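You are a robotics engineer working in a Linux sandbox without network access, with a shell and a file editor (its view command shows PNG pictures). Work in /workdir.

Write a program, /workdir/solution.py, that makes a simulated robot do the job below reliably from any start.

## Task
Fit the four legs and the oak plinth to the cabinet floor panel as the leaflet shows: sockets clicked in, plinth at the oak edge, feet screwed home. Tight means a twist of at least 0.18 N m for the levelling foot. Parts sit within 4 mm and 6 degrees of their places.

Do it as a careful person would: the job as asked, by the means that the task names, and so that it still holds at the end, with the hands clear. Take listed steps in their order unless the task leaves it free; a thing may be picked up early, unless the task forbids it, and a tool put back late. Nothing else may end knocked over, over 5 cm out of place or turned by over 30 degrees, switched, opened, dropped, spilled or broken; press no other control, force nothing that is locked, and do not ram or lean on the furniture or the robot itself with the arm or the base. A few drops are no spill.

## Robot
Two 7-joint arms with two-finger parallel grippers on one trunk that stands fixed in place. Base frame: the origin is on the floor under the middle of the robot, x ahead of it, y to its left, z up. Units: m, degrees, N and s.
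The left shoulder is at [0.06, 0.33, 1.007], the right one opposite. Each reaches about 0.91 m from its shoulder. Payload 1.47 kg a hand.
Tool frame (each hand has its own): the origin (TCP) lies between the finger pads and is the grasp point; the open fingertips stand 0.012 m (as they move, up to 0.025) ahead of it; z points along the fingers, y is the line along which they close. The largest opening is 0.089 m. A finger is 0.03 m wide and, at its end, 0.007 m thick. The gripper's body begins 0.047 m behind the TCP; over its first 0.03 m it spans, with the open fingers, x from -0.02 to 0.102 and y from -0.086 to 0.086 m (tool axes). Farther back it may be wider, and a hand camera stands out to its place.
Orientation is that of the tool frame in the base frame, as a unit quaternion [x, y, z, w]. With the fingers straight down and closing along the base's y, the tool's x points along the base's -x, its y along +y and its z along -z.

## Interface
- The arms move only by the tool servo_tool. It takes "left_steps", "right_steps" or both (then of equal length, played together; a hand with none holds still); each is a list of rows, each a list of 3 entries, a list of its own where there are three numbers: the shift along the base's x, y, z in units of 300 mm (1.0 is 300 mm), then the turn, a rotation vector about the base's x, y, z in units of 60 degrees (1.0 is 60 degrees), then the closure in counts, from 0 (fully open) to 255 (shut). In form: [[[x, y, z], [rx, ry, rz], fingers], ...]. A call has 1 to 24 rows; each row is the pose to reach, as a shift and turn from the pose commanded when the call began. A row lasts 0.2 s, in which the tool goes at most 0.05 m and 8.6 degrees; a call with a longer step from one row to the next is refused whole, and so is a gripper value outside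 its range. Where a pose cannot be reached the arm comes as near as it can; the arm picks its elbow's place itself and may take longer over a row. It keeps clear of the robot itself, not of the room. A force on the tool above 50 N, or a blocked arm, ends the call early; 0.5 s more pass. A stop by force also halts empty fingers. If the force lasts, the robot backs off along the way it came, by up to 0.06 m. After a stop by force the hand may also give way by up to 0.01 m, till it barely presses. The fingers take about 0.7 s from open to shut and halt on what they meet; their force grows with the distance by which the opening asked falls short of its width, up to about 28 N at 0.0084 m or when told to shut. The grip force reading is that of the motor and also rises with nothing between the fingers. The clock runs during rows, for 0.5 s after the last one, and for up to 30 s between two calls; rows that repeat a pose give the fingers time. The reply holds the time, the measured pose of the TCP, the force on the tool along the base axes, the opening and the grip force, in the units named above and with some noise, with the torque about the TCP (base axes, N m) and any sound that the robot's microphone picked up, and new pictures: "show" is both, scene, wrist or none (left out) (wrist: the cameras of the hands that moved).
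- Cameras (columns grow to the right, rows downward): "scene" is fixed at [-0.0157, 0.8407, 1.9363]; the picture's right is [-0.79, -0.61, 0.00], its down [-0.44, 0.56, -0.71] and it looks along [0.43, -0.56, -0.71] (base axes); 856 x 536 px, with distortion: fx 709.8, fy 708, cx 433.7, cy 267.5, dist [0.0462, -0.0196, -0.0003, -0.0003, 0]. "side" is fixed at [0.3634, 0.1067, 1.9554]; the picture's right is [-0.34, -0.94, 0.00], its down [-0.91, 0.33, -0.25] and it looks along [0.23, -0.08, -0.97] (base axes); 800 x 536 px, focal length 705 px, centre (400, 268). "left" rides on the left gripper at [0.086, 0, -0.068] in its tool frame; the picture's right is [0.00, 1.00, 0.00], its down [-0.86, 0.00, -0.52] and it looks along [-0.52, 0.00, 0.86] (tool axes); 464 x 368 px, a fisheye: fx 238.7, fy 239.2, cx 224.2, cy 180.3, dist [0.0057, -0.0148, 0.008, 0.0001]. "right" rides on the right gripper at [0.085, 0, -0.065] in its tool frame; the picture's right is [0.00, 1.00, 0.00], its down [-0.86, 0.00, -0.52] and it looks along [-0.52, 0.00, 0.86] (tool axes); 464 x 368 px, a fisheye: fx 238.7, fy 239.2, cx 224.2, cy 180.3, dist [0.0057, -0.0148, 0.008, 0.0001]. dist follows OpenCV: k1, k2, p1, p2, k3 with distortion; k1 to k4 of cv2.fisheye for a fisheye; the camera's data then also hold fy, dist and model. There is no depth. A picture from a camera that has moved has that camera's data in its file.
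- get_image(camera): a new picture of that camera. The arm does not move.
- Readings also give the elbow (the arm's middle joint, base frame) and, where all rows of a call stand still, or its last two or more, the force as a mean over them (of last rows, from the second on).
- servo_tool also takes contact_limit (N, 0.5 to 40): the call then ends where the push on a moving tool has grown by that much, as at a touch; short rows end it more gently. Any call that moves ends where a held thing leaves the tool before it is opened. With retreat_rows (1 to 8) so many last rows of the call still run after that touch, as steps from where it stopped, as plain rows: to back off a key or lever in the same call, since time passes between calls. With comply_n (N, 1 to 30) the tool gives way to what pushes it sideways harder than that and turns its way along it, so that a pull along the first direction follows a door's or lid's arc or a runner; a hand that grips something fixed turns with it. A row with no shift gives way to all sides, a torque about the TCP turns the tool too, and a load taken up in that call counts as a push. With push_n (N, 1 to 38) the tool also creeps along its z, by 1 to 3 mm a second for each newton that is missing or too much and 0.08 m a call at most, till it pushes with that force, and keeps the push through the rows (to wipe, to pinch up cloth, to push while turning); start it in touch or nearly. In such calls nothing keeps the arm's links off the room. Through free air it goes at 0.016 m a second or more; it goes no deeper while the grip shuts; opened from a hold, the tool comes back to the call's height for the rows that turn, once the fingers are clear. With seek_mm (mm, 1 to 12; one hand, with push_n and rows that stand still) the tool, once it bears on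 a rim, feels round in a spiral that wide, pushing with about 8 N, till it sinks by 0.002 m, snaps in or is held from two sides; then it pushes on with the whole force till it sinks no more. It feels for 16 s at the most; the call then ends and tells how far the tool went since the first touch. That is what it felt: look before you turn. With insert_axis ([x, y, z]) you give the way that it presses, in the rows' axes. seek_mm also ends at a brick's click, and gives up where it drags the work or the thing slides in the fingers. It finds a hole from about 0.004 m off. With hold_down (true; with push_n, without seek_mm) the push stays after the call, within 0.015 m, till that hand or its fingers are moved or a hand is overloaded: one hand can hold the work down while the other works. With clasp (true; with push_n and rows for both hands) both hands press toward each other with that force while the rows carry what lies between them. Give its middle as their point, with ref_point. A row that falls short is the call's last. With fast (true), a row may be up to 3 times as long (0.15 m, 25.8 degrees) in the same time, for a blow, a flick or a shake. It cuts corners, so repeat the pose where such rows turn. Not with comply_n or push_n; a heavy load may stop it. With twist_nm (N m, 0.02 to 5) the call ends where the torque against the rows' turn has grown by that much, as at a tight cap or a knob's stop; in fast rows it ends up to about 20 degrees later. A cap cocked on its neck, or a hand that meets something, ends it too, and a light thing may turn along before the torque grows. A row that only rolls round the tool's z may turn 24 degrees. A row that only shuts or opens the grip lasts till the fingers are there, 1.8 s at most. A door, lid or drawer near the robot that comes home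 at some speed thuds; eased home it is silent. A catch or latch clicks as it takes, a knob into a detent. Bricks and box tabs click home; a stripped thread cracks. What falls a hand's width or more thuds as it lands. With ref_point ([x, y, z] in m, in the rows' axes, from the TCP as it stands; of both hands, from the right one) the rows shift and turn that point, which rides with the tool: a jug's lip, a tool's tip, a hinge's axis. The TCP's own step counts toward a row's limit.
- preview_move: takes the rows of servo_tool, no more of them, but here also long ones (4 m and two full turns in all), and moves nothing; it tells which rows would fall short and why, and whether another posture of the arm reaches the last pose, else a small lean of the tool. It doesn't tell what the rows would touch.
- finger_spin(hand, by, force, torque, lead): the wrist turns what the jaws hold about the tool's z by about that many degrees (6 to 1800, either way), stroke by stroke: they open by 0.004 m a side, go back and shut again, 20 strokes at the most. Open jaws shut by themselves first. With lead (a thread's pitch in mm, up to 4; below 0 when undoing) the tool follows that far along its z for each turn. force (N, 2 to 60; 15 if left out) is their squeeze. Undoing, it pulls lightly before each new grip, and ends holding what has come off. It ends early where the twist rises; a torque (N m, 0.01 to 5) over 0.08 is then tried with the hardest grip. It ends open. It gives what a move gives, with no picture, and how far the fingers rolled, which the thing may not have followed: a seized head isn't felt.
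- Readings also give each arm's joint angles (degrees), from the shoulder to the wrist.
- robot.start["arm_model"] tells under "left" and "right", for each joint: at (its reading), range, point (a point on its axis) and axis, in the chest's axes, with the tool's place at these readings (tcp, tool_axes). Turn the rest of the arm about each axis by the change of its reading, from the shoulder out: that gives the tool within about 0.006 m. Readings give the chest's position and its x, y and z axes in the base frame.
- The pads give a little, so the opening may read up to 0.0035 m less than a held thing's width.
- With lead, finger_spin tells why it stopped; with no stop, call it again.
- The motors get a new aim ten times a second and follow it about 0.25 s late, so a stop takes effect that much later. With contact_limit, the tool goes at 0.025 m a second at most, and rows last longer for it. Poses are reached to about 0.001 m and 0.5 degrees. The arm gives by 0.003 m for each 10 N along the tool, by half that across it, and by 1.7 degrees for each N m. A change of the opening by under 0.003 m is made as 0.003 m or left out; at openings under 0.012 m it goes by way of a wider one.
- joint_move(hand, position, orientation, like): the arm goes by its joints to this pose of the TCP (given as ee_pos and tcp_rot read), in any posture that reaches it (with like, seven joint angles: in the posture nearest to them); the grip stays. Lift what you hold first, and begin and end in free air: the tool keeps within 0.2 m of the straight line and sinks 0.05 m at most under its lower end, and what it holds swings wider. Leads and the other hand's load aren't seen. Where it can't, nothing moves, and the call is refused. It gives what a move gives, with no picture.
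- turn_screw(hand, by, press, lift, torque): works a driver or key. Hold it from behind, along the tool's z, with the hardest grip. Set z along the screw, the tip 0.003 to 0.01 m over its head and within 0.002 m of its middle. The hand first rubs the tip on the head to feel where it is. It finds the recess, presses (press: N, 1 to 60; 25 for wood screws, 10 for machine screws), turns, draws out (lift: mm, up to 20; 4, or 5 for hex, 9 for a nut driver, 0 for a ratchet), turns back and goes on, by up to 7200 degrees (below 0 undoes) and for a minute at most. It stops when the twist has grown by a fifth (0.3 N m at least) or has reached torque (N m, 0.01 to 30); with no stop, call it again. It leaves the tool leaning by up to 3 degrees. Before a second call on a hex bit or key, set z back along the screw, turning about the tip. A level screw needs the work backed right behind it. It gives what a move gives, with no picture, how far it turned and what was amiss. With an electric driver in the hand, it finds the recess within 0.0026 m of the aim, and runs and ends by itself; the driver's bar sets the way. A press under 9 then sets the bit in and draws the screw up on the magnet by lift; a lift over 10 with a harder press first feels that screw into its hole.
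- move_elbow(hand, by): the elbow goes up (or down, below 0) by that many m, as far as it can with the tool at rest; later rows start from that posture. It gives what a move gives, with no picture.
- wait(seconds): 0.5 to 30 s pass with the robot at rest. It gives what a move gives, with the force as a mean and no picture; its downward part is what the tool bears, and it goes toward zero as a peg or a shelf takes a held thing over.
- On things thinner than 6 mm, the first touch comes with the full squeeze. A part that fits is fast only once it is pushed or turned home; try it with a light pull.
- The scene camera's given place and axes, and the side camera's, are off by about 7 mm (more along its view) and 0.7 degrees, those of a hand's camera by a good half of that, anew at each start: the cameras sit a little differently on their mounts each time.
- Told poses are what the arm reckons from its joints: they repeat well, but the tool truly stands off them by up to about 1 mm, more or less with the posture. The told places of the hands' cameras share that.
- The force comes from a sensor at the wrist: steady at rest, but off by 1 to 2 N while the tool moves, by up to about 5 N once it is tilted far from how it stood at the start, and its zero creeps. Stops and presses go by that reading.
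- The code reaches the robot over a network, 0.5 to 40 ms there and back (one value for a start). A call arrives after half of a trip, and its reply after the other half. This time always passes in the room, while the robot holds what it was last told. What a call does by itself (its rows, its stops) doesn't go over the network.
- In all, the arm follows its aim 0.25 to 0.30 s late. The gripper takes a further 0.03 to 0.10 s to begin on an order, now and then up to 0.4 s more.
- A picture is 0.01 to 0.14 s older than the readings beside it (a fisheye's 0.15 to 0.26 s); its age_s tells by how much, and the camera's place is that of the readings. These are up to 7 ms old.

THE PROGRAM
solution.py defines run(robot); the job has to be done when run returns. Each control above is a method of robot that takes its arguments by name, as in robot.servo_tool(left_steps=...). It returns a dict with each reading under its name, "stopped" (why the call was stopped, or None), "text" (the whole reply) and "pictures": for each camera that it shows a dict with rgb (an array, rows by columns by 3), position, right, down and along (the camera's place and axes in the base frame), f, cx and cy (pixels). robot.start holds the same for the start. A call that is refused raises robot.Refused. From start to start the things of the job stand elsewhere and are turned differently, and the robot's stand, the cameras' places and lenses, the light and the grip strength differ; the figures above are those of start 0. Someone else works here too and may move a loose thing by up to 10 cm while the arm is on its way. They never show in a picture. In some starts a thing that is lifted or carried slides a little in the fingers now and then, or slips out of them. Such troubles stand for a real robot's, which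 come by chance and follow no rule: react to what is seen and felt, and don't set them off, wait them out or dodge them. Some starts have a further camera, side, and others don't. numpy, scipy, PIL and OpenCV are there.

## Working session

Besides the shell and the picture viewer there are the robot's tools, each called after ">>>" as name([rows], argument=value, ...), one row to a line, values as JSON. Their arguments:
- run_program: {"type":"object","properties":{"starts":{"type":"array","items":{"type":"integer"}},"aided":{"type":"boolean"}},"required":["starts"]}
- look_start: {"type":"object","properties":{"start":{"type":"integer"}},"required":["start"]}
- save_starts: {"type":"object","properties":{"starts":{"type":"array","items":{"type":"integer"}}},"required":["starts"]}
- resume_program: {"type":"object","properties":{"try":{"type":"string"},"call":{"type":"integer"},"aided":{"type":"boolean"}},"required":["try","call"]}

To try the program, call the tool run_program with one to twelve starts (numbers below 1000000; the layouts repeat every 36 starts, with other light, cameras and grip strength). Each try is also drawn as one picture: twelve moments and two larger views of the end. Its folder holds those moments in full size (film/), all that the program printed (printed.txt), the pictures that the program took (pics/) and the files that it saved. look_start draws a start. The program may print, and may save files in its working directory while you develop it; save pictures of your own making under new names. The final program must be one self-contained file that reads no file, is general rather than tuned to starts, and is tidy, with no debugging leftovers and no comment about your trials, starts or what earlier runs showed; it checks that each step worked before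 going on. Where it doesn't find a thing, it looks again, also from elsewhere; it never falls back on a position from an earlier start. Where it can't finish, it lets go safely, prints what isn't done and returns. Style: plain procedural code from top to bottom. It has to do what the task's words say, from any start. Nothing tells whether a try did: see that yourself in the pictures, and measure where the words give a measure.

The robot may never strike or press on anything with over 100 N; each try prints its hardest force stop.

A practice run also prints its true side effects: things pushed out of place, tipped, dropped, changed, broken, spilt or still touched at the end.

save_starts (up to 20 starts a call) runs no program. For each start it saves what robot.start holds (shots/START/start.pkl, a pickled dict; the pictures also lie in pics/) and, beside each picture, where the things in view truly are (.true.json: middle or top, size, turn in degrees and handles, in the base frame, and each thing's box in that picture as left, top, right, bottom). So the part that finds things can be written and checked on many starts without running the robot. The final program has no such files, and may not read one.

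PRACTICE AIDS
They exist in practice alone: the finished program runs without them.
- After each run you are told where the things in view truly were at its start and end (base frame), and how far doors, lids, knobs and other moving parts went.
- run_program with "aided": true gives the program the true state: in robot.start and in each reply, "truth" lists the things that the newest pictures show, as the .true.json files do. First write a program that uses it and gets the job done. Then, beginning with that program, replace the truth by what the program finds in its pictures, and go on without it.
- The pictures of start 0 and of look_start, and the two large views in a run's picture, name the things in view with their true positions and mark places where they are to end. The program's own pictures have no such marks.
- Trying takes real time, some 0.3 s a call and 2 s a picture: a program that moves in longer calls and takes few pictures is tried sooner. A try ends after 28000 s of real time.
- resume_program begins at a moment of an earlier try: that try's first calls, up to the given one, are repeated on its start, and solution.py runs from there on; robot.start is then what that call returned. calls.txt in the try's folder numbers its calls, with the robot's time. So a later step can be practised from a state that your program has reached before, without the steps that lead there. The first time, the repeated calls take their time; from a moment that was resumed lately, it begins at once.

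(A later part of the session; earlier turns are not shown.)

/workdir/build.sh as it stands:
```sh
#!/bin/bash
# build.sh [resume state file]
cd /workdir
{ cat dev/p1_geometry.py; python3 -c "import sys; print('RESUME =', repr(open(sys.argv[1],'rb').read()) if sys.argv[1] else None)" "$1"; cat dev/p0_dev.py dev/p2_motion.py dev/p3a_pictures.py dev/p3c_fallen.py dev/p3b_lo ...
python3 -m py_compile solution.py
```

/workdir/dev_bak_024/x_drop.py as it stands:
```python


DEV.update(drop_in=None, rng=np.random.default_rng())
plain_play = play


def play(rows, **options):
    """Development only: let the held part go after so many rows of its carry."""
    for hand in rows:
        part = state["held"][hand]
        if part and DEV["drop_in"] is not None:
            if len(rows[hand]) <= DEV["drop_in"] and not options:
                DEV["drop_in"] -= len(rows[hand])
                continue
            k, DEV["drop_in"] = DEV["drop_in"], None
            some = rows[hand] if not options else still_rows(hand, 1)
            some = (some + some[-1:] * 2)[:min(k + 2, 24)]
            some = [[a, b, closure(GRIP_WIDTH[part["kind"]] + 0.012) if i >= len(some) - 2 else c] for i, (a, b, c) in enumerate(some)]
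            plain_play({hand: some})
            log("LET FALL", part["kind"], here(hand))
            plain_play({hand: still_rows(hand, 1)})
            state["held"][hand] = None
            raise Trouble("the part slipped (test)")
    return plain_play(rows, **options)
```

```bash
cd /workdir; cat dev/p3b_looking.py
```

```text
# ---------------------------------------------------------------- looking

def load_of(hand):
    """The part in a hand, where it is now."""
    return state["held"][hand] and out_of_hand(state["held"][hand], *pose(hand))


def take_picture(hand):
    state["last"] = state["robot"].wait(seconds=0.5)
    reply = state["robot"].get_image(camera=hand)
    view = dict(reply["pictures"][hand], hand=hand, tool=pose(hand), opening=reading(hand, "grip_width"), load=load_of(hand))
    keep(view, reply)  # DEV
    return view


def look_for_panel(view):
    panel, good, share = refine(state["panel"], [view], state["loose"], (12.0, 6.0, 3.0, 2.0))
    report("panel", panel, good, share)  # DEV
    if good < 50 or share < 0.8:
        raise Trouble("the panel is not seen where it was")
    state["panel"] = panel


def look_for_part(hand, part):
    """Make sure that a loose part is still under the hand, and note just where."""
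    if "stray" in part:
        return
    others = [p for p in state["loose"] if p is not part] + fitted_parts()
    found, good, share = refine(part, [take_picture(hand)], others)
    report("part", found, good, share)  # DEV
    if good < 20 or share < 0.62 or np.linalg.norm(found["place"] - part["place"]) > 0.006:
        state["doubted"].append(part["place"])
        raise Trouble(f"the {part['kind']} is not seen where it was")
    part.update(found)


def look_over_table(lookouts):
    views = []
    for hand in HANDS:
        park(OTHER[hand])
        for ahead, aside, swing, tilt in lookouts:
            place = shoulder(hand) + [ahead, aside * SIDE[hand], 0.0]
            cross(hand, stance_at(place, 0.5 * bearing(hand, place) + swing * SIDE[hand], tilt), 0.088)
            views.append(take_picture(hand))
    return views


def look_round(hand, point):
    """Pictures of a place from three sides."""
    views = []
    park(OTHER[hand])
    for swing, tilt, distance in ((-55, 46, 0.33), (0, 14, 0.30), (55, 46, 0.33)):
        stance = stance_at(point, bearing(hand, point) + swing * SIDE[hand], tilt)
        sight = np.array([0.086, 0.0, -0.068]) + distance * np.array([-0.52, 0.0, 0.86])
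        cross(hand, within_reach(hand, shifted(stance, -axes_of(stance) @ sight)), 0.088)
        views.append(take_picture(hand))
    return views


def look_closer(point):
    """Pictures of a place from above and, aslant, from either side."""
    views = []
    for ahead, aside, tilt in ((-0.10, 0.19, 46), (0.02, 0.0, 10), (-0.10, -0.19, 46)):
        place = np.array([max(point[0] + ahead, shoulder("left")[0] + 0.42), point[1] + aside, state["table"] + 0.20])
        hand = "left" if place[1] > 0 else "right"
        stance = within_reach(hand, stance_at(place, np.clip(heading(point - place), -70, 70) if aside else bearing(hand, place), tilt))
        if can_visit(hand, stance):
            cross(hand, stance, 0.088)
            views.append(take_picture(hand))
            note_grey(views[-1])
    park(hand)
    return views


def set_up_cameras(views):
    """Find the table's height and put the cameras' colours and mounts right, with the panel as the gauge."""
    state["white"] = {hand: whitest([v for v in views if v["hand"] == hand]) for hand in HANDS}
    state["mount"] = {hand: np.zeros(6) for hand in HANDS}
    panel = search_panel(views, shoulder("left")[2] - np.arange(0.19, 0.34, 0.02))
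    state["panel"], good, share = refine(panel, views, [], (10.0, 6.0, 4.0, 3.0), height=True)
    report("first", state["panel"], good, share)  # DEV
    if good < 100:
        return False
    for hand in HANDS[::-1]:
        views += look_round(hand, state["panel"]["place"])
    return fit_mounts(views) > 0.85


def find_panel(views):
    guesses = (state["panel"], search_panel(views, [state["panel"]["place"][2]]))
    panel, good, share = max((refine(g, views, [], (10.0, 6.0, 3.0, 2.0)) for g in guesses), key=lambda fit: fit[1])
    report("panel", panel, good, share)  # DEV
    if good > 100 and share > 0.7:
        state["panel"] = panel
    return state["panel"] is panel


def missing(kind):
    return WANTED[kind] - count(kind) - sum(part["kind"] == kind for part in state["loose"])


def is_among(place, places):
    return any(np.linalg.norm(place - other) < 0.008 for other in places)


def find_parts(views):
    """Note the loose parts that stand on the table, in their tray or stand, or unfastened in a seat.

    Once something has been dropped, a part in a new place has to fit well to pass for upright."""
    state["loose"] = []
    for kind in ("plinth", "socket", "foot", "tube"):
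        known = fitted_parts() + state["loose"]
        if not missing(kind):
            continue
        hidden = known + [state["panel"]]
        guesses = search_plinth(views, hidden) if kind == "plinth" else search_round(views, kind, hidden)
        rivals = [] if kind == "plinth" else guesses[:missing(kind)]
        if kind in state["last at"]:
            guesses = [] if kind == "plinth" else guesses + [dict(seat_of(kind, leg), stray=True) for leg in free_legs(kind)]
        fits = [refine(guess, views, known + [g for g in rivals if g is not guess]) for guess in guesses]
        for part, good, share in sorted(fits, key=lambda fit: -fit[2]):
            report("loose", part, good, share)  # DEV
            apart = all(np.linalg.norm((p["place"] - part["place"])[:2]) > 0.028 for p in state["loose"])
            fallen = state["last at"] and "stray" not in part and not is_among(part["place"], state["first places"])
            least = 0.42 if kind == "plinth" else 0.92 if fallen else 0.75
            if good >= 40 and share > least and apart and missing(kind) and not is_among(part["place"], state["doubted"]):
                state["loose"].append(part)


def find_stray(kind, views):
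    """Look for a part that may lie anyhow, and make sure of it from close by; returns whether one was found."""
    known = fitted_parts() + state["loose"]
    for guess, score in search_anyhow(kind, views, known)[:2]:
        report("guess", guess, 0, score)  # DEV
        if score > 0.55:
            part, score = fit_anyhow(kind, look_closer(middle_of(guess)) + views, middle_of(guess), 0.03, known)
            report("stray", part, 0, score)  # DEV
            if score > (0.55 if kind == "tube" and lean_of(part) < 5 else 0.65):
                state["loose"].append(dict(part, stray=True))
                return True
    return False


def note_fixtures():
    """The sockets' tray and the plinth's stand lie under those parts as they are first seen, and the table under all."""
    fixtures, table = state["fixtures"], state["table"]
    sockets = np.array([p["place"] for p in state["loose"] if p["kind"] == "socket"])
    if len(sockets) == WANTED["socket"]:
        half = [*(np.ptp(sockets[:, :2], axis=0) / 2 + 0.037), TRAY_HEIGHT]
        fixtures.setdefault("tray", dict(thing("tray", [*sockets.mean(0)[:2], table]), half=half))
    for plinth in [p for p in state["loose"] if p["kind"] == "plinth" and "stray" not in p]:
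        for name, y, half in (("stand", 0.0, [0.025, 0.142, STAND_HEIGHT]), ("left slot", 0.132, [0.025, 0.010, 0.026]),
                              ("right slot", -0.132, [0.025, 0.010, 0.026])):
            fixtures.setdefault(name, dict(thing(name, to_world(plinth, [0, y, -STAND_HEIGHT]), plinth["axes"]), half=half))
    state.setdefault("first places", [part["place"] for part in state["loose"]])
    clouds = [cloud for item in state["loose"] + [state["panel"]] for cloud in lumps(item)]
    state.setdefault("table edges", ConvexHull(np.vstack(clouds)[:, :2]).equations)


def survey():
    """Find the panel and the loose parts; what doesn't show is looked for from elsewhere."""
    views = []
    for attempt, lookouts in enumerate(LOOKOUTS):
        views += look_over_table(lookouts)
        state["cameras set"] = state["cameras set"] or set_up_cameras(views)
        panel_seen = state["cameras set"] and find_panel(views)
        if not panel_seen:
            continue
        find_parts(views)
        for kind in ("plinth", "socket", "foot", "tube") if attempt or state["last at"] else ():
            while missing(kind) and find_stray(kind, views):
                pass
        if not any(missing(kind) for kind in WANTED):
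            break
    if not panel_seen:
        raise Trouble("the panel is not to be seen")
    note_fixtures()
```

```bash
cd /workdir; sed -n 1,260p dev/p4_steps.py
```

```text
# ---------------------------------------------------------------- what stands where

def count(kind):
    return sum(k == kind for k, _ in state["fitted"])


def free_legs(kind):
    return [leg for leg in range(WANTED[kind]) if (kind, leg) not in state["fitted"]]


def panel_turn():
    return heading(state["panel"]["axes"][:, 0])


def seat_of(kind, leg, panel=None):
    """A part as it sits on the panel."""
    panel = panel or state["panel"]
    if kind == "plinth":
        return thing(kind, to_world(panel, [HOLES[0, 0] - RING_AHEAD, 0, 0]), panel["axes"])
    height = FOOT_HOME if kind == "foot" and ("run down", leg) in state["fitted"] else SEAT[kind]
    return thing(kind, to_world(panel, HOLES[leg] + UP * height))


def fitted_parts(but_leg=None, panel=None):
    return [seat_of(kind, leg, panel) for kind, leg in state["fitted"]
            if kind in WANTED and (leg != but_leg or kind == "plinth")]


def obstacles(but_part=None, but_leg=None):
    loose = [p for p in state["loose"] if p is not but_part]
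    return [state["panel"], *state["fixtures"].values(), *fitted_parts(but_leg), *loose]


def room_round(part, things):
    points = np.vstack(lumps(part))[::3]
    return min([distance_to(item, points).min() for item in things] + [1.0])


def inland(points):
    """How far points lie within that part of the table on which the things first stood."""
    return -(points[..., :2] @ state["table edges"][:, :2].T + state["table edges"][:, 2]).max(-1)


def is_seated(part, leg):
    return is_among(part["place"], [seat_of(part["kind"], leg)["place"]])


def foot_top(leg):
    return seat_of("foot", leg)["place"] + UP * SHAPES["foot"][-1][2]


# ---------------------------------------------------------------- planning

def best_of(hand, stances, kind, width, things):
    """The stance that is best for room and reach, after its score; that is below 0 where none will do."""
    best = (-1.0, None)
    for stance in stances:
        if any(np.abs((stance - tried) * [1, 1, 1, 0.0005, 0.0005, 0.0005]).max() < 0.006 for tried in state["failed grasps"]):
            continue
        swing = abs(wrap(stance[3] - bearing(hand, stance[:3])))
        spare = min(spare_reach(hand, s) for s in (stance, raised(stance, RISE[kind]), drawn_off(stance, RISE[kind])))
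        bonus = 0.3 * min(spare, 0.02) + 1e-4 * min(wrist_bend(hand, stance), 15) - 2e-5 * swing - 1e-4 * abs(stance[4])
        if swing <= 135 and spare >= 0.004 and 0.03 + bonus > best[0] and wrist_bend(hand, aloft(hand, stance)) >= 10:
            gap = min(clearance(drawn_off(stance, h), width + PLAY, things) for h in (0.0, 0.03, RISE[kind]))
            score = min(gap, 0.015) + 0.015 + bonus
            if gap > 0.003 and score > best[0]:
                best = (score, stance)
    return best


def all_round(hand, point, tilt, step=10):
    return [stance_at(point, bearing(hand, point) + swing, tilt) for swing in sorted(range(-110, 111, step), key=abs)]


def holds_for(kind):
    """The ways to hold a part, as stances in its own frame."""
    points = product([0], (0, -0.025, 0.025), (0.050, 0.062, 0.074)) if kind == "plinth" else [UP * GRIP_HEIGHT[kind]]
    sides = (-90, 90) if kind == "plinth" else (0,)
    return [stance_at(point, side, tilt) for point, side, tilt in product(points, sides, (0, 15, 25, 32, 39, 46))]


def best_stance(hand, part, hold, things):
    """The stance for a hold on a part, after its score; a round part may be held from any side."""
    kind, point = part["kind"], to_world(part, hold[:3])
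    stances = all_round(hand, point, hold[4]) if kind in SHAPES else [stance_of(hand, point, part["axes"] @ axes_of(hold))]
    score, stance = best_of(hand, stances, kind, GRIP_WIDTH[kind], things)
    return score - 0.2 * np.linalg.norm(hold[:3] - UP * GRIP_HEIGHT[kind]), stance


def plan_carry(kind):
    """The hand, the part to take next, the stances at both ends and its leg; None where no part can be brought."""
    parts = [p for p in state["loose"] if p["kind"] == kind and (kind == "plinth" or lean_of(p) < 5)]
    legs = free_legs(kind)
    plans = {(i, j): (0.0, None) for i in range(len(parts)) for j in range(len(legs))}
    pairs = [(i, j) for i, j in plans if room_round(seat_of(kind, legs[j]), [p for p in state["loose"] if p is not parts[i]]) > 0.005]
    pairs = [(i, j) for i, j in pairs if is_seated(parts[i], legs[j])] or pairs
    for hand, hold in product(HANDS, holds_for(kind)) if pairs else ():
        grasps = [best_stance(hand, part, hold, obstacles(but_part=part)) for part in parts]
        places = [best_stance(hand, seat_of(kind, leg), hold, obstacles(but_leg=leg)) for leg in legs]
        for i, j in pairs:
            score, stances = min(grasps[i][0], places[j][0]), (grasps[i][1], places[j][1])
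            if score > plans[i, j][0] and ("stray" not in parts[i] or can_visit(hand, *stances)):
                plans[i, j] = (score, (hand, parts[i], *stances, legs[j]))
    pairings = [[plans[pair] for pair in enumerate(order)] for order in permutations(range(len(legs)), len(parts))]
    pairing = max(pairings, key=lambda chosen: sum(score + (score > 0) for score, _ in chosen))
    return max(pairing, key=lambda plan: plan[0], default=(0.0, None))[1]


def pinches(hand, part, turn):
    """Ways to pinch a fallen part along the line about which it has tipped, the surest first.

    Each is a stance, the width, and the hand's tilt once it has turned the part so far towards the upright."""
    kind, things, ways = part["kind"], obstacles(but_part=part), []
    sides = range(0, 180, 20) if lean_of(part) > 160 else [heading(part["axes"][:, 2])]
    for (point, width, most), side, way, tilt in product(PINCHES[kind], sides, (1, -1), TILTS):
        stance, turned = stance_at(to_world(part, point), side + 90 - 90 * way, tilt), tilt + way * turn
        for short in np.arange(0.0, most + 0.001, 0.004) if TILTS[0] <= turned <= TILTS[-1] else ():
            grasp = stance_of(hand, stance[:3] - short * axes_of(stance)[:, 2], axes_of(stance))
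            if clearance(grasp, width + 0.010, [part]) > 0.003 and best_of(hand, [grasp], kind, width, things)[0] > 0:
                ways.append((short + 2e-4 * abs(tilt + turned - 30), grasp, width, turned))
                break
    return [way[1:] for way in sorted(ways, key=lambda way: way[0])]


def free_stance(hand, part, grasp, width, tilt):
    """A stance at this tilt in which a pinched part rests on the table with the most room round it, or None."""
    load, things = in_hand(part, grasp[:3], axes_of(grasp)), obstacles(but_part=part)
    spots = table_grid(0.03).reshape(-1, 3) + UP * state["table"]
    room = np.min([distance_to(item, spots) for item in things] + [inland(spots)], axis=0)
    height = -np.vstack(lumps(out_of_hand(load, 0 * UP, axes_of(stance_at(UP, 0, tilt)))))[:, 2].min()
    for k in sorted(np.flatnonzero(room > 0.03), key=lambda k: 0.2 * np.linalg.norm(spots[k] - shoulder(hand)) - min(room[k], 0.08)):
        spot = spots[k] + UP * height
        for stance in all_round(hand, spot, tilt, 22):
            placed = out_of_hand(load, spot, axes_of(stance))
            if (inland(middle_of(placed)) > 0.03 and best_of(hand, [stance], part["kind"], width, things)[0] > 0.025
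                    and room_round(placed, things) > 0.015):
                return stance
    return None


def plan_righting(parts):
    """The hand, one of the fallen parts, the stances in which it is pinched and set down, and the width; or None.

    A part that is upside down is first laid on its side, and one that is hemmed in is first moved as it lies."""
    for share, part in product((1, 0), parts):
        turn = share * (lean_of(part) if lean_of(part) < 110 else 95)
        for hand in sorted(HANDS, key=lambda h: np.linalg.norm(shoulder(h) - part["place"])):
            for grasp, width, tilt in pinches(hand, part, turn)[:8]:
                place = free_stance(hand, part, grasp, width, tilt)
                if place is not None and can_visit(hand, grasp, place):
                    return hand, part, grasp, place, width
    return None


def moved_panel(change, share=1.0):
    return displaced(state["panel"], share * np.asarray(change))


def plan_slide():
    """The shift and turn that take the panel nearest to the work place without its meeting anything."""
    wanted = np.array([*(WORK_PLACE - state["panel"]["place"][:2]), 0.0, -panel_turn()])
    corners = np.array([(1, 1), (1, -1), (-1, -1), (-1, 1), (1, 1)]) * PANEL_HALF
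    rim = np.vstack([np.linspace([*a, -0.004], [*b, -0.004], 30) for a, b in zip(corners, corners[1:])])
    others = state["loose"] + list(state["fixtures"].values())

    def room(change, share):
        return min([distance_to(item, to_world(moved_panel(change, share), rim)).min() for item in others] + [0.012])

    changes = [wanted * [x, y, 0, turn] for x in (1, 0.75, 0.5, 0) for y in (1, 0.66, 0.33, 0) for turn in (1, 0.5, 0)]
    for change in sorted(changes, key=lambda c: np.linalg.norm((wanted - c) * [1, 1, 0, 0.002])):
        if all(room(change, share) > room(change, 0.0) - 0.003 for share in (0.25, 0.5, 0.75, 1.0)):
            return change


def plan_turning(turner, leg, hold):
    """The stance in which a hand can twist a foot, clear of the other hand that holds its tube."""
    point, best = foot_top(leg) + UP * 0.004, (0.0, None)
    for tilt in (15, 22, 30, 38):
        for azimuth in range(-130, 131, 10):
            sweep = [stance_at(point, azimuth - a, tilt) for a in (0, 20, 40)]
            if min(spare_reach(turner, raised(s, 0.04)) for s in sweep) > 0.008:
                gap = min(min(hands_gap(s, 0.066, hold, 0.03), clearance(s, 0.066, obstacles(but_leg=leg)) + 0.01) for s in sweep)
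                best = max(best, (gap + 2e-4 * (38 - tilt), sweep[0]), key=lambda b: b[0])
    if best[1] is None:
        raise Trouble("there is no room to twist a foot")
    return best[1]


# ---------------------------------------------------------------- handling

def take(hand, part, grasp, width):
    kind, before = part["kind"], dict(part)
    travel(hand, drawn_off(grasp, RISE[kind]), width + PLAY)
    move(hand, drawn_off(grasp, LOOK_FROM[kind]))
    look_for_part(hand, part)
    grasp = carried(grasp, before, part)
    state["failed grasps"].append(grasp)
    if feel(hand, grasp):
        raise Trouble(f"the hand met something on its way down to the {kind}")
    settle(hand, grasp)
    look_for_part(hand, part)
    if abs(set_fingers(hand, 0.0) - width) > 0.004:
        raise Trouble(f"the fingers did not close on the {kind}")
    state["failed grasps"].pop()
    state["held"][hand] = dict(in_hand(part, *pose(hand)), width=width, grasp=grasp)
    state["loose"] = [p for p in state["loose"] if p is not part]


def lift(hand):
    part = state["held"][hand]
    move(hand, raised(part["grasp"], RISE[part["kind"]]), step=0.02)


def let_go(hand):
    part, state["held"][hand] = state["held"][hand], None
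    set_fingers(hand, part["width"] + PLAY)
    move(hand, within_reach(hand, drawn_off(here(hand), RISE[part["kind"]])), step=0.025)


def set_down(hand, place):
    travel(hand, raised(place, RISE[state["held"][hand]["kind"]]))
    move(hand, raised(place, 0.035))
    feel(hand, raised(place, -0.008), 4.0)
    press(hand, 8.0, 5)
    press(hand, 1.0, 4)
    let_go(hand)


def bring(hand, kind, place):
    """Carry the held part over its seat, as the panel is seen now; returns the stance in which it would sit."""
    behind, before = -0.003 * place[4] * turn_about(UP, place[3])[:, 0], state["panel"]
    travel(hand, aloft(hand, shifted(place, behind)))
    look_for_panel(take_picture(hand))
    place = carried(place, before, state["panel"])
    over = raised(place, LEAD_IN[kind] + 0.020)
    move(hand, aloft(hand, place), raised(place, RISE[kind]), over, step=0.03)
    settle(hand, over)
    return place


def is_fast(hand):
    """Try the held part with a light pull."""
    start, slack = here(hand), reading(hand, "wrist_force")[2]
    feel(hand, raised(start, 0.004), 3.0)
    pull = slack - reading(hand, "wrist_force")[2]
    feel(hand, start, 10.0)
    return pull > 3.0


def insert(hand, kind, place):
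    state["snapped"] = False
    entered = place[2] + min(0.6 * LEAD_IN[kind], 0.015)
    for limit in (4.0, 6.0):
        if here(hand)[2] > entered:
            feel(hand, raised(place, -0.003), limit)
    if here(hand)[2] > entered:
        press(hand, 9.0, 4, seek_mm=6)
    if here(hand)[2] > entered + 0.002:
        raise Trouble(f"the {kind} did not go in")
    for force in (30.0, 38.0) if kind == "socket" else (10.0,):
```

```bash
cd /workdir; sed -n 261,510p dev/p4_steps.py; cat dev/x_drop.py; cat tmp/ev.sh; cat tmp/sub.py
```

```text
        if not state["snapped"]:
            press(hand, force, 7 if kind == "socket" else 4)
    press(hand, 1.0, 4)
    log("inserted", kind, "off", here(hand) - place, state["snapped"])  # DEV
    if kind == "socket" and not (state["snapped"] or is_fast(hand)):
        raise Trouble("the socket did not click in")
    if kind != "socket" and here(hand)[2] < place[2] - 0.004:
        raise Trouble(f"the {kind} has missed its seat")


def slide_panel():
    """Slide the panel towards the work place by its two front legs, one in each hand; returns whether it went."""
    kind, change = "tube" if count("tube") == 4 else "socket", plan_slide()
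    if np.linalg.norm(change * [1, 1, 0, 0.003]) < 0.012 or not {(kind, 0), (kind, 1)} <= set(state["fitted"]):
        return False

    def stances(share):
        panel = moved_panel(change, share)
        height = 0.064 if kind == "tube" else GRIP_HEIGHT[kind] + SEAT[kind]
        return {hand: stance_at(to_world(panel, HOLES[leg] + UP * height), heading(panel["axes"][:, 0]) - 35 * SIDE[hand], 22)
                for leg, hand in enumerate(HANDS)}

    for hand in HANDS:
        move(hand, aloft(hand, here(hand)))
    for hand in sorted(HANDS, key=lambda h: np.linalg.norm(here(h)[:3] - state["panel"]["place"])):
        goal = stances(0.0)[hand]
        cross(hand, raised(goal, RISE[kind]), GRIP_WIDTH[kind] + PLAY)
        if feel(hand, goal):
            raise Trouble(f"the {hand} hand met something on its way down to the leg")
    if any(abs(set_fingers(hand, 0.0) - GRIP_WIDTH[kind]) > 0.004 for hand in HANDS):
        raise Trouble("the fingers did not close on the leg")
    steps = [stances(0.5 - 0.5 * np.cos(np.pi * k / 14)) for k in range(1, 15)]
    play({hand: rows_for(hand, [s[hand] for s in steps]) for hand in HANDS})
    state["panel"] = moved_panel(change)
    for hand in HANDS:
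        set_fingers(hand, GRIP_WIDTH[kind] + PLAY)
    for hand in HANDS:
        move(hand, aloft(hand, here(hand)), step=0.03)
    park("left")
    look_for_panel(take_picture("right"))
    return True


# ---------------------------------------------------------------- the steps

def stand_up(parts):
    """Bring one of some fallen parts nearer to standing free; returns whether there was a way to."""
    plan = plan_righting(parts)
    if plan:
        hand, part, grasp, place, width = plan
        log("PLAN righting", part["kind"], hand, grasp, place, width)  # DEV
        take(hand, part, grasp, width)
        lift(hand)
        set_down(hand, place)
    return bool(plan)


def fit_part(kind):
    """Bring one more part of this kind to its seat, or stand up one that has fallen: at once if it lies on the panel."""
    parts = [part for part in state["loose"] if part["kind"] == kind]
    fallen = [part for part in parts if lean_of(part) > 5]
    if not parts:
        raise Trouble(f"no loose {kind} is to be seen")
    if kind == "plinth":
        slide_panel()
    elif stand_up([part for part in fallen if room_round(part, [state["panel"]]) < 0.003]):
        return
    plan = plan_carry(kind)
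    if not plan and stand_up(fallen):
        return
    plan = plan or (slide_panel() and plan_carry(kind))
    if not plan:
        raise Trouble(f"no {kind} can be brought to its place")
    hand, part, grasp, place, leg = plan
    log("PLAN", kind, leg, hand, grasp, place)  # DEV
    take(hand, part, grasp, GRIP_WIDTH[kind])
    if not is_seated(part, leg):
        lift(hand)
        place = bring(hand, kind, place)
    insert(hand, kind, place)
    state["fitted"].append((kind, leg))
    let_go(hand)


def run_down(leg):
    """Spin a foot down its thread with one hand, bearing on it so that the tube stays."""
    hand = HANDS[leg % 2]
    ahead = bearing(hand, foot_top(leg))
    travel(hand, aloft(hand, stance_at(foot_top(leg), ahead + 60.0)), 0.067)
    view = take_picture(hand)
    look_for_panel(view)
    report("placed", *refine(seat_of("foot", leg), [view], []))  # DEV
    if refine(seat_of("foot", leg), [view], [])[2] < 0.4:
        state["fitted"].remove(("foot", leg))
        raise Trouble("a foot is not on its tube any more")
    start = stance_at(foot_top(leg), ahead + 120.0)
    move(hand, raised(start, 0.04))
    if feel(hand, start):
        raise Trouble("the hand met something on its way down to the foot")
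    settle(hand, start)
    turns = [[0, 0, -k * 23.5 / 60] for k in range(11)]
    rows = [[[0, 0, 0], turn, 255] for turn in turns[:1] + turns] + [[[0, 0, 0], turn, closure(0.067)] for turn in turns[::-1]]
    for _ in range(5):
        play({hand: rows}, push_n=12.0)
    move(hand, within_reach(hand, raised(here(hand), 0.05)), step=0.025)
    view = take_picture(hand)
    look_for_panel(view)
    foot, good, share = refine(thing("foot", to_world(state["panel"], HOLES[leg] + UP * FOOT_HOME)), [view], [], height=True)
    report("spun", foot, good, share)  # DEV
    if good < 20 or to_local(state["panel"], foot["place"])[2] > FOOT_HOME + 0.003:
        raise Trouble("the foot has not gone down its thread")
    state["fitted"].append(("run down", leg))


def twist(turner, start):
    """Turn a foot in small steps, stroke by stroke, till it bears enough of a twist; returns whether it does."""
    for _ in range(12):
        slack = reading(turner, "ft_torque")[2]
        if abs(set_fingers(turner, 0.0) - GRIP_WIDTH["foot"]) > 0.004:
            raise Trouble("the fingers did not close on the foot")
        most = 0.0
        for _ in range(7):
            if most < ENOUGH_TWIST:
                play({turner: [[[0, 0, 0], [0, 0, -6 / 60], 255]] * 2})
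                most = max(most, reading(turner, "ft_torque")[2] - slack)
        log("TWIST", most)  # DEV
        set_fingers(turner, 0.066)
        if most >= ENOUGH_TWIST:
            return True
        move(turner, start)
    return False


def grip_tube(holder, hold):
    """The fingers just fit between the plinth's ring and the foot's skirt; the opening tells if they are on either."""
    for _ in range(3):
        settle(holder, hold)
        width = set_fingers(holder, 0.0)
        if abs(width - GRIP_WIDTH["tube"]) < 0.003:
            return
        set_fingers(holder, 0.046)
        hold = raised(hold, 0.002 if width > 0.038 else -0.002)
    raise Trouble("the fingers did not close on the tube")


def tighten(leg):
    """Hold a tube from the side with one hand and screw its foot home with the other."""
    holder, turner = HANDS[leg % 2], HANDS[1 - leg % 2]
    point = to_world(state["panel"], HOLES[leg] + UP * 0.0685)
    hold = stance_at(point, panel_turn() - SIDE[holder] * (120 if leg < 2 else 95), 88)
    along = axes_of(hold)[:, 2]
    hold = shifted(hold, -0.012 * along)
    start, back = plan_turning(turner, leg, hold), shifted(hold, -0.05 * along)
    if here(holder)[4] < 60:
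        travel(holder, stance_at(back[:3] + UP * 0.12, back[3], 30), 0.044)
    move(holder, raised(back, 0.10))
    lift_elbow(holder)
    move(holder, raised(back, 0.03))
    if feel(holder, back) or feel(holder, hold):
        raise Trouble("the hand met something on its way to the tube")
    grip_tube(holder, hold)
    cross(turner, raised(start, 0.04), 0.066)
    if feel(turner, start):
        raise Trouble("the hand met something on its way down to the foot")
    settle(turner, start)
    if not twist(turner, start):
        raise Trouble("the foot does not get tight")
    state["fitted"].append(("tight", leg))
    move(turner, raised(here(turner), 0.04), step=0.02)
    park(turner)
    set_fingers(holder, 0.044)
    move(holder, back, raised(back, 0.10), step=0.02)
    if leg >= 2:
        move(holder, stance_at(back[:3] + UP * 0.12, back[3], 30))


def next_step():
    for kind, wanted in WANTED.items():
        if count(kind) < wanted:
            return fit_part(kind)
    if count("run down") < 4:
        return run_down([leg for leg in (1, 3, 2, 0) if ("run down", leg) not in state["fitted"]][0])
    return tighten([leg for leg in (0, 2, 1, 3) if ("tight", leg) not in state["fitted"]][0])


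def back_off():
    """Get both hands out of the work, empty."""
    for hand in HANDS:
        if not state["held"][hand] and state["fingers"][hand] == 255:
            set_fingers(hand, reading(hand, "grip_width") + 0.014)
    for hand in sorted(HANDS, key=lambda h: here(h)[4]):
        stance = here(hand)
        if abs(stance[5]) > 5:
            move(hand, within_reach(hand, drawn_off(stance, 0.05)), step=0.02)
        if stance[4] > TILTS[-1] + 3:
            park(OTHER[hand])
            back = shifted(stance, -0.05 * axes_of(stance)[:, 2])
            move(hand, back, raised(back, 0.10), stance_at(back[:3] + UP * 0.12, back[3], 30), step=0.02)
        if here(hand)[2] < state["table"] + TRAVEL_HEIGHT - 0.02:
            move(hand, aloft(hand, here(hand)), step=0.025)
    for hand in HANDS:
        if state["held"][hand]:
            set_down(hand, state["held"][hand]["grasp"])
        park(hand)


def run(robot):
    state.update({"robot": robot, "last": robot.start, "hand points": {}, "fingers": dict.fromkeys(HANDS, 0),
                  "held": dict.fromkeys(HANDS), "fitted": [], "loose": [], "fixtures": {}, "snapped": False,
                  "cameras set": False, "last at": {}, "doubted": [], "failed grasps": []})
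    state["table"] = shoulder("left")[2] - TRAVEL_HEIGHT - 0.03
    setbacks, lost = 0, True
    if not resumed():  # DEV
      for hand in sorted(HANDS, key=lambda h: -SIDE[h] * reading(h, "ee_pos")[1]):
        unfold(hand)
    else:  # DEV
        lost = False  # DEV
    while count("tight") < 4 and setbacks < 6:
        done = len(state["fitted"])
        try:
            if lost:
                back_off()
                survey()
            checkpoint(len(state["fitted"]))  # DEV
            if len(state["fitted"]) >= DEV["stop"]: return  # DEV
            next_step()
            lost = len(state["fitted"]) == done
        except (Trouble, robot.Refused) as trouble:
            print(f"{trouble}; looking again")
            log("TROUBLE", trouble)  # DEV
            lost = True
        except Exception as error:  # DEV
            import traceback  # DEV
            log(traceback.format_exc())  # DEV
            print("ERROR", repr(error))  # DEV
            return  # DEV
        setbacks = setbacks + 1 if lost else 0
    try:
        back_off()
    except (Trouble, robot.Refused) as trouble:
        print(trouble)
    undone = [f"{wanted - count(step)} x {step}" for step, wanted in {**WANTED, "tight": 4}.items() if count(step) < wanted]
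    print("Not done: " + ", ".join(undone) if undone else "All four legs and the plinth are fitted.")


DEV.update(drop_in=None, rng=np.random.default_rng(), takes={})
plain_play, plain_take, plain_survey = play, take, survey


def take(hand, part, grasp, width):
    kind = part["kind"]
    n = DEV["takes"].get(kind, 0) + ("stray" not in part)
    DEV["takes"][kind] = n
    DEV["drop_in"] = int(DEV["rng"].integers(*DEV["drops"][kind, n])) if (kind, n) in DEV["drops"] and "stray" not in part else None
    plain_take(hand, part, grasp, width)


def survey():
    r = state["robot"].get_image(camera="scene")
    DEV["calls"] += 1
    DEV["truth"] = []
    log("TRUTH", [(NAMES[t["name"]], t["centre"], t["tilt"]) for t in r["truth"] if t["name"] in NAMES and (t["tilt"] > 3 or t["centre"][2] < 0.7 or "plinth" in t["name"])])
    if any(t["name"] in NAMES and t["centre"][2] < 0.7 for t in r["truth"]):
        raise RuntimeError("on the floor")
    plain_survey()


def play(rows, **options):
    """Development only: let the held part go after so many rows of its carry."""
    for hand in rows:
        part = state["held"][hand]
        if part and DEV["drop_in"] is not None:
            if len(rows[hand]) <= DEV["drop_in"] and not options:
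                DEV["drop_in"] -= len(rows[hand])
                continue
            k, DEV["drop_in"] = DEV["drop_in"], None
            some = rows[hand] if not options else still_rows(hand, 1)
            some = (some + some[-1:] * 2)[:min(k + 2, 24)]
            some = [[a, b, closure(part["width"] + 0.012) if i >= len(some) - 2 else c] for i, (a, b, c) in enumerate(some)]
            plain_play({hand: some})
            log("LET FALL", part["kind"], here(hand))
            plain_play({hand: still_rows(hand, 1)})
            state["held"][hand], state["last at"][part["kind"]] = None, here(hand)[:3]
            raise Trouble("the part slipped (test)")
    return plain_play(rows, **options)
#!/bin/bash
# events of a run, from the first trouble on
grep -E "^(TROUBLE|TRUTH|PLAN|PREVIEW|LET FALL|inserted|  STRAYERR|JOINT|SEEN (part|stray|guess))" runs/$1/log.txt | awk '/LET FALL|TROUBLE/{p=1} p' | sed 's/  */ /g; s/\([0-9]\.[0-9][0-9][0-9]\)[0-9]/\1/g; s/\([0-9][0-9]\)\.[0-9][0-9]* /\1 /g' | cut -c1-${2:-170}
def sub(path, a, b, n=1):
    path='/workdir/dev/'+{'g':'p1_geometry','m':'p2_motion','p':'p3a_pictures','l':'p3b_looking','s':'p4_steps','d':'p0_dev'}.get(path,path)+'.py'
    s=open(path).read()
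    assert s.count(a)>=1, (path, a)
    if n==1: assert s.count(a)==1, (path, a, s.count(a))
    open(path,'w').write(s.replace(a,b))
```

```bash
cd /workdir; ./build.sh; rm -rf dev_bak_025; cp -r dev dev_bak_025; cat tmp/planall.py | head -60; ls runs | tail -12; du -sh runs; df -h . | tail -1
```

```text
from vis import *
log=lambda *a:None
for s in map(int,sys.argv[1:]) if sys.argv[1:] else range(36):
    reset(); state['table']=0.74
    T=[t for f in glob.glob(f'/workdir/shots/{s}/pics/*.true.json') for t in json.load(open(f))['things']]
    for t in true_things([{'truth':T}]):
        if t['kind']=='panel': state['panel']=t
        else: state['loose'].append(t)
    note_fixtures(); o='%2d '%s; t0=time.time()
    for kind,n in WANTED.items():
        for k in range(n):
            plan=None if kind=='plinth' else plan_carry(kind)
            if not plan:
                c=plan_slide(); state['panel']=moved_panel(c); o+=' S%s'%fmt([*(1000*(state['panel']['place'][:2]-WORK_PLACE)),panel_turn()]).replace('  ',' '); plan=plan_carry(kind)
            if not plan: o+=' NONE'; break
            h,part,g,pc,leg=plan
            o+=' %d%s%02d/%02d'%(leg,h[0].upper(),g[4],1000*min(clearance(g,GRIP_WIDTH[kind]+PLAY,obstacles(part)),clearance(pc,GRIP_WIDTH[kind]+PLAY,obstacles(but_leg=leg))))
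            if kind=='plinth': o+='(%.0f %.0f %.0f|%.0f %.0f)'%(*(1000*to_local(part,g[:3])),g[3],pc[3])
            state['loose']=[p for p in state['loose'] if p is not part]; state['fitted'].append((kind,leg))
    print(o,'%.1fs'%(time.time()-t0))
023_start60
023_start7
023_start70
023_start80
024_start121
024_start122
024_start123
024_start124
024_start125
024_start126
024_start127
024_start128
3.4G	runs
/dev/vda        252G  5.0G   77G   7% /
```

>>> run_program(starts=[8,54,100,104,107,109,110,112], aided=true)

```text
start 8: the program ran to its end; ended at 820 s after 439 calls; force stops 0; side effects: none; picture: runs/025_start8/film.png
truly, at the start (base frame, m): cabinet floor panel middle [0.72, -0.092, 0.749], turned -86.0 degrees; leg tube middle [0.686, 0.106, 0.787], turned -56.0 degrees; leg tube middle [0.595, 0.221, 0.787], turned -112.0 degrees; leg tube middle [0.559, 0.275, 0.787], turned -98.0 degrees; leg tube middle [0.663, 0.406, 0.787], turned -63.0 degrees; oak plinth middle [0.715, -0.419, 0.788], turned 0.0 degrees; leg socket middle [0.682, 0.283, 0.766], turned -90.0 degrees; levelling foot middle [0.582, -0.305, 0.757], turned -95.0 degrees; leg socket middle [0.682, 0.197, 0.766], turned -90.0 degrees; levelling foot middle [0.674, -0.314, 0.757], turned -75.0 degrees; leg socket middle [0.768, 0.283, 0.766], turned -90.0 degrees; levelling foot middle [0.752, -0.3, 0.757], turned -90.0 degrees; leg socket middle [0.768, 0.197, 0.766], turned -90.0 degrees; levelling foot middle [0.849, -0.304, 0.757], turned -57.0 degrees
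truly, at the end (base frame, m): cabinet floor panel middle [0.631, -0.017, 0.749], turned -91.0 degrees; leg tube middle [0.569, -0.111, 0.811], turned 172.0 degrees; leg tube middle [0.572, 0.079, 0.811], turned 124.0 degrees; leg tube middle [0.693, -0.113, 0.811], turned 122.0 degrees; leg tube middle [0.696, 0.077, 0.811], turned -171.0 degrees; oak plinth middle [0.557, -0.016, 0.798], turned -91.0 degrees; leg socket middle [0.572, 0.079, 0.766], turned -123.0 degrees; levelling foot middle [0.693, -0.113, 0.86], turned -177.0 degrees; leg socket middle [0.693, -0.113, 0.766], turned -144.0 degrees; levelling foot middle [0.569, -0.111, 0.86], turned -157.0 degrees; leg socket middle [0.696, 0.077, 0.766], turned -116.0 degrees; levelling foot middle [0.572, 0.079, 0.86], turned -156.0 degrees; leg socket middle [0.569, -0.111, 0.766], turned -135.0 degrees; levelling foot middle [0.696, 0.077, 0.86], turned -127.0 degrees
All four legs and the plinth are fitted.

start 54: the program ran to its end; ended at 923 s after 487 calls; force stops 0; side effects: none; picture: runs/025_start54/film.png
truly, at the start (base frame, m): cabinet floor panel middle [0.745, -0.09, 0.749], turned -93.0 degrees; leg tube middle [0.564, 0.139, 0.787], turned -98.0 degrees; leg tube middle [0.613, 0.174, 0.787], turned -96.0 degrees; leg tube middle [0.604, 0.242, 0.787], turned -74.0 degrees; leg tube middle [0.641, 0.386, 0.787], turned -103.0 degrees; oak plinth middle [0.715, -0.419, 0.788], turned 0.0 degrees; leg socket middle [0.682, 0.283, 0.766], turned -90.0 degrees; levelling foot middle [0.587, -0.326, 0.757], turned -81.0 degrees; leg socket middle [0.682, 0.197, 0.766], turned -90.0 degrees; levelling foot middle [0.669, -0.305, 0.757], turned -94.0 degrees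; leg socket middle [0.768, 0.283, 0.766], turned -90.0 degrees; levelling foot middle [0.754, -0.327, 0.757], turned -109.0 degrees; leg socket middle [0.768, 0.197, 0.766], turned -90.0 degrees; levelling foot middle [0.899, -0.317, 0.757], turned -106.0 degrees
truly, at the end (base frame, m): cabinet floor panel middle [0.632, -0.016, 0.749], turned -90.0 degrees; leg tube middle [0.571, -0.11, 0.811], turned 139.0 degrees; leg tube middle [0.695, -0.111, 0.811], turned 140.0 degrees; leg tube middle [0.696, 0.08, 0.811], turned 165.0 degrees; leg tube middle [0.572, 0.079, 0.811], turned 154.0 degrees; oak plinth middle [0.557, -0.016, 0.798], turned -90.0 degrees; leg socket middle [0.572, 0.08, 0.766], turned -111.0 degrees; levelling foot middle [0.571, -0.11, 0.86], turned -149.0 degrees; leg socket middle [0.695, -0.111, 0.766], turned -133.0 degrees; levelling foot middle [0.695, -0.111, 0.86], turned -158.0 degrees; leg socket middle [0.696, 0.079, 0.766], turned -77.0 degrees; levelling foot middle [0.572, 0.079, 0.86], turned -139.0 degrees; leg socket middle [0.571, -0.11, 0.766], turned -91.0 degrees; levelling foot middle [0.696, 0.08, 0.86], turned 172.0 degrees
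the plinth slipped out of the right hand; looking again
All four legs and the plinth are fitted.

start 100: the program ran to its end; ended at 937 s after 489 calls; force stops 0; side effects: none; picture: runs/025_start100/film.png
truly, at the start (base frame, m): cabinet floor panel middle [0.729, -0.067, 0.749], turned -104.0 degrees; leg tube middle [0.608, 0.154, 0.787], turned -103.0 degrees; leg tube middle [0.549, 0.181, 0.787], turned -113.0 degrees; leg tube middle [0.548, 0.291, 0.787], turned -107.0 degrees; leg tube middle [0.6, 0.337, 0.787], turned -101.0 degrees; oak plinth middle [0.715, -0.419, 0.788], turned 0.0 degrees; leg socket middle [0.682, 0.283, 0.766], turned -90.0 degrees; levelling foot middle [0.572, -0.309, 0.757], turned -91.0 degrees; leg socket middle [0.682, 0.197, 0.766], turned -90.0 degrees; levelling foot middle [0.652, -0.318, 0.757], turned -78.0 degrees; leg socket middle [0.768, 0.283, 0.766], turned -90.0 degrees; levelling foot middle [0.741, -0.315, 0.757], turned -64.0 degrees; leg socket middle [0.768, 0.197, 0.766], turned -90.0 degrees; levelling foot middle [0.893, -0.29, 0.757], turned -95.0 degrees
truly, at the end (base frame, m): cabinet floor panel middle [0.631, -0.021, 0.749], turned -90.0 degrees; leg tube middle [0.572, -0.117, 0.811], turned -141.0 degrees; leg tube middle [0.696, -0.117, 0.811], turned 154.0 degrees; leg tube middle [0.694, 0.074, 0.811], turned -139.0 degrees; leg tube middle [0.57, 0.073, 0.811], turned -154.0 degrees; oak plinth middle [0.557, -0.022, 0.798], turned -90.0 degrees; leg socket middle [0.57, 0.073, 0.766], turned -99.0 degrees; levelling foot middle [0.57, 0.073, 0.86], turned -127.0 degrees; leg socket middle [0.695, -0.116, 0.766], turned -153.0 degrees; levelling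 foot middle [0.696, -0.117, 0.86], turned -135.0 degrees; leg socket middle [0.571, -0.117, 0.766], turned -113.0 degrees; levelling foot middle [0.572, -0.117, 0.86], turned -129.0 degrees; leg socket middle [0.694, 0.074, 0.766], turned -58.0 degrees; levelling foot middle [0.694, 0.074, 0.86], turned -175.0 degrees
the plinth did not go in; looking again
All four legs and the plinth are fitted.

start 104: the program ran to its end; ended at 864 s after 460 calls; force stops 0; side effects: none; picture: runs/025_start104/film.png
truly, at the start (base frame, m): cabinet floor panel middle [0.699, -0.081, 0.749], turned -78.0 degrees; leg tube middle [0.567, 0.161, 0.787], turned -84.0 degrees; leg tube middle [0.567, 0.226, 0.787], turned -83.0 degrees; leg tube middle [0.558, 0.297, 0.787], turned -111.0 degrees; leg tube middle [0.615, 0.388, 0.787], turned -58.0 degrees; oak plinth middle [0.715, -0.419, 0.788], turned 0.0 degrees; leg socket middle [0.682, 0.283, 0.766], turned -90.0 degrees; levelling foot middle [0.583, -0.336, 0.757], turned -98.0 degrees; leg socket middle [0.682, 0.197, 0.766], turned -90.0 degrees; levelling foot middle [0.664, -0.309, 0.757], turned -77.0 degrees; leg socket middle [0.768, 0.283, 0.766], turned -90.0 degrees; levelling foot middle [0.757, -0.326, 0.757], turned -93.0 degrees; leg socket middle [0.768, 0.197, 0.766], turned -90.0 degrees; levelling foot middle [0.895, -0.304, 0.757], turned -99.0 degrees
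truly, at the end (base frame, m): cabinet floor panel middle [0.632, -0.017, 0.749], turned -90.0 degrees; leg tube middle [0.695, -0.112, 0.811], turned 141.0 degrees; leg tube middle [0.571, -0.112, 0.811], turned 132.0 degrees; leg tube middle [0.572, 0.078, 0.811], turned 146.0 degrees; leg tube middle [0.696, 0.078, 0.811], turned 169.0 degrees; oak plinth middle [0.558, -0.017, 0.798], turned -90.0 degrees; leg socket middle [0.572, 0.078, 0.766], turned -131.0 degrees; levelling foot middle [0.571, -0.112, 0.86], turned -161.0 degrees; leg socket middle [0.696, -0.112, 0.766], turned -149.0 degrees; levelling foot middle [0.695, -0.112, 0.86], turned -146.0 degrees; leg socket middle [0.572, -0.112, 0.766], turned -140.0 degrees; levelling foot middle [0.572, 0.078, 0.86], turned -147.0 degrees; leg socket middle [0.696, 0.078, 0.766], turned -116.0 degrees; levelling foot middle [0.696, 0.078, 0.86], turned -171.0 degrees
All four legs and the plinth are fitted.

start 107: the program ran to its end; ended at 840 s after 443 calls; force stops 0; side effects: none; picture: runs/025_start107/film.png
truly, at the start (base frame, m): cabinet floor panel middle [0.698, -0.09, 0.749], turned -85.0 degrees; leg tube middle [0.563, 0.124, 0.787], turned -91.0 degrees; leg tube middle [0.56, 0.231, 0.787], turned -113.0 degrees; leg tube middle [0.571, 0.179, 0.787], turned -82.0 degrees; leg tube middle [0.615, 0.347, 0.787], turned -100.0 degrees; oak plinth middle [0.715, -0.419, 0.788], turned 0.0 degrees; leg socket middle [0.682, 0.283, 0.766], turned -90.0 degrees; levelling foot middle [0.593, -0.327, 0.757], turned -96.0 degrees; leg socket middle [0.682, 0.197, 0.766], turned -90.0 degrees; levelling foot middle [0.677, -0.308, 0.757], turned -94.0 degrees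; leg socket middle [0.768, 0.283, 0.766], turned -90.0 degrees; levelling foot middle [0.752, -0.3, 0.757], turned -90.0 degrees; leg socket middle [0.768, 0.197, 0.766], turned -90.0 degrees; levelling foot middle [0.869, -0.299, 0.757], turned -97.0 degrees
truly, at the end (base frame, m): cabinet floor panel middle [0.631, -0.017, 0.749], turned -91.0 degrees; leg tube middle [0.57, -0.111, 0.811], turned 125.0 degrees; leg tube middle [0.697, 0.078, 0.811], turned 118.0 degrees; leg tube middle [0.694, -0.113, 0.811], turned 106.0 degrees; leg tube middle [0.572, 0.079, 0.811], turned 127.0 degrees; oak plinth middle [0.556, -0.016, 0.798], turned -91.0 degrees; leg socket middle [0.573, 0.079, 0.766], turned -124.0 degrees; levelling foot middle [0.572, 0.079, 0.86], turned -154.0 degrees; leg socket middle [0.694, -0.113, 0.766], turned -154.0 degrees; levelling foot middle [0.57, -0.111, 0.86], turned -174.0 degrees; leg socket middle [0.697, 0.077, 0.766], turned -118.0 degrees; levelling foot middle [0.694, -0.113, 0.86], turned -168.0 degrees; leg socket middle [0.57, -0.111, 0.766], turned -127.0 degrees; levelling foot middle [0.697, 0.078, 0.86], turned -163.0 degrees
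All four legs and the plinth are fitted.

start 109: the program ran to its end; ended at 855 s after 461 calls; force stops 0; side effects: none; picture: runs/025_start109/film.png
truly, at the start (base frame, m): cabinet floor panel middle [0.663, -0.058, 0.749], turned -88.0 degrees; leg tube middle [0.583, 0.151, 0.787], turned -110.0 degrees; leg tube middle [0.545, 0.224, 0.787], turned -98.0 degrees; leg tube middle [0.587, 0.288, 0.787], turned -75.0 degrees; leg tube middle [0.669, 0.374, 0.787], turned -106.0 degrees; oak plinth middle [0.715, -0.419, 0.788], turned 0.0 degrees; leg socket middle [0.682, 0.283, 0.766], turned -90.0 degrees; levelling foot middle [0.593, -0.287, 0.757], turned -89.0 degrees; leg socket middle [0.682, 0.197, 0.766], turned -90.0 degrees; levelling foot middle [0.672, -0.263, 0.757], turned -116.0 degrees; leg socket middle [0.768, 0.283, 0.766], turned -90.0 degrees; levelling foot middle [0.756, -0.289, 0.757], turned -93.0 degrees; leg socket middle [0.768, 0.197, 0.766], turned -90.0 degrees; levelling foot middle [0.834, -0.293, 0.757], turned -104.0 degrees
truly, at the end (base frame, m): cabinet floor panel middle [0.632, -0.018, 0.749], turned -91.0 degrees; leg tube middle [0.694, -0.114, 0.811], turned 141.0 degrees; leg tube middle [0.697, 0.077, 0.811], turned 164.0 degrees; leg tube middle [0.572, 0.078, 0.811], turned 154.0 degrees; leg tube middle [0.57, -0.112, 0.811], turned 120.0 degrees; oak plinth middle [0.556, -0.017, 0.798], turned -91.0 degrees; leg socket middle [0.573, 0.078, 0.766], turned -107.0 degrees; levelling foot middle [0.694, -0.114, 0.86], turned -154.0 degrees; leg socket middle [0.697, 0.076, 0.766], turned -105.0 degrees; levelling foot middle [0.57, -0.112, 0.86], turned -80.0 degrees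; leg socket middle [0.694, -0.114, 0.766], turned -95.0 degrees; levelling foot middle [0.572, 0.078, 0.86], turned -157.0 degrees; leg socket middle [0.57, -0.112, 0.766], turned -124.0 degrees; levelling foot middle [0.697, 0.077, 0.86], turned -158.0 degrees
the foot is not seen where it was; looking again
All four legs and the plinth are fitted.

start 110: the program ran to its end; ended at 900 s after 465 calls; force stops 0; side effects: none; picture: runs/025_start110/film.png
truly, at the start (base frame, m): cabinet floor panel middle [0.675, -0.076, 0.749], turned -100.0 degrees; leg tube middle [0.556, 0.133, 0.787], turned -83.0 degrees; leg tube middle [0.602, 0.214, 0.787], turned -78.0 degrees; leg tube middle [0.59, 0.288, 0.787], turned -117.0 degrees; leg tube middle [0.633, 0.351, 0.787], turned -72.0 degrees; oak plinth middle [0.715, -0.419, 0.788], turned 0.0 degrees; leg socket middle [0.682, 0.283, 0.766], turned -90.0 degrees; levelling foot middle [0.584, -0.303, 0.757], turned -83.0 degrees; leg socket middle [0.682, 0.197, 0.766], turned -90.0 degrees; levelling foot middle [0.682, -0.295, 0.757], turned -89.0 degrees; leg socket middle [0.768, 0.283, 0.766], turned -90.0 degrees; levelling foot middle [0.758, -0.322, 0.757], turned -83.0 degrees; leg socket middle [0.768, 0.197, 0.766], turned -90.0 degrees; levelling foot middle [0.836, -0.331, 0.757], turned -92.0 degrees
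truly, at the end (base frame, m): cabinet floor panel middle [0.631, -0.017, 0.749], turned -91.0 degrees; leg tube middle [0.694, -0.114, 0.811], turned 173.0 degrees; leg tube middle [0.697, 0.076, 0.811], turned -176.0 degrees; leg tube middle [0.573, 0.079, 0.811], turned 97.0 degrees; leg tube middle [0.569, -0.111, 0.811], turned 161.0 degrees; oak plinth middle [0.557, -0.016, 0.798], turned -91.0 degrees; leg socket middle [0.573, 0.079, 0.766], turned -107.0 degrees; levelling foot middle [0.573, 0.079, 0.86], turned -125.0 degrees; leg socket middle [0.569, -0.111, 0.766], turned -111.0 degrees; levelling foot middle [0.569, -0.111, 0.86], turned -165.0 degrees; leg socket middle [0.697, 0.077, 0.766], turned -103.0 degrees; levelling foot middle [0.694, -0.114, 0.86], turned -149.0 degrees; leg socket middle [0.693, -0.113, 0.766], turned -64.0 degrees; levelling foot middle [0.697, 0.076, 0.86], turned -154.0 degrees
All four legs and the plinth are fitted.

start 112: the program ran to its end; ended at 828 s after 448 calls; force stops 0; side effects: none; picture: runs/025_start112/film.png
truly, at the start (base frame, m): cabinet floor panel middle [0.688, -0.077, 0.749], turned -101.0 degrees; leg tube middle [0.581, 0.141, 0.787], turned -109.0 degrees; leg tube middle [0.593, 0.228, 0.787], turned -112.0 degrees; leg tube middle [0.584, 0.293, 0.787], turned -70.0 degrees; leg tube middle [0.686, 0.378, 0.787], turned -82.0 degrees; oak plinth middle [0.715, -0.419, 0.788], turned 0.0 degrees; leg socket middle [0.682, 0.283, 0.766], turned -90.0 degrees; levelling foot middle [0.573, -0.335, 0.757], turned -108.0 degrees; leg socket middle [0.682, 0.197, 0.766], turned -90.0 degrees; levelling foot middle [0.658, -0.311, 0.757], turned -84.0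 degrees; leg socket middle [0.768, 0.283, 0.766], turned -90.0 degrees; levelling foot middle [0.747, -0.309, 0.757], turned -82.0 degrees; leg socket middle [0.768, 0.197, 0.766], turned -90.0 degrees; levelling foot middle [0.845, -0.333, 0.757], turned -65.0 degrees
truly, at the end (base frame, m): cabinet floor panel middle [0.632, -0.018, 0.749], turned -91.0 degrees; leg tube middle [0.694, -0.114, 0.811], turned 152.0 degrees; leg tube middle [0.698, 0.076, 0.811], turned 146.0 degrees; leg tube middle [0.571, -0.112, 0.811], turned -143.0 degrees; leg tube middle [0.574, 0.078, 0.811], turned -179.0 degrees; oak plinth middle [0.558, -0.016, 0.798], turned -92.0 degrees; leg socket middle [0.574, 0.078, 0.766], turned -106.0 degrees; levelling foot middle [0.574, 0.078, 0.86], turned -140.0 degrees; leg socket middle [0.694, -0.115, 0.766], turned 172.0 degrees; levelling foot middle [0.694, -0.114, 0.86], turned -137.0 degrees; leg socket middle [0.57, -0.112, 0.766], turned -119.0 degrees; levelling foot middle [0.571, -0.112, 0.86], turned -144.0 degrees; leg socket middle [0.698, 0.075, 0.766], turned -94.0 degrees; levelling foot middle [0.698, 0.076, 0.86], turned -122.0 degrees
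All four legs and the plinth are fitted.
```

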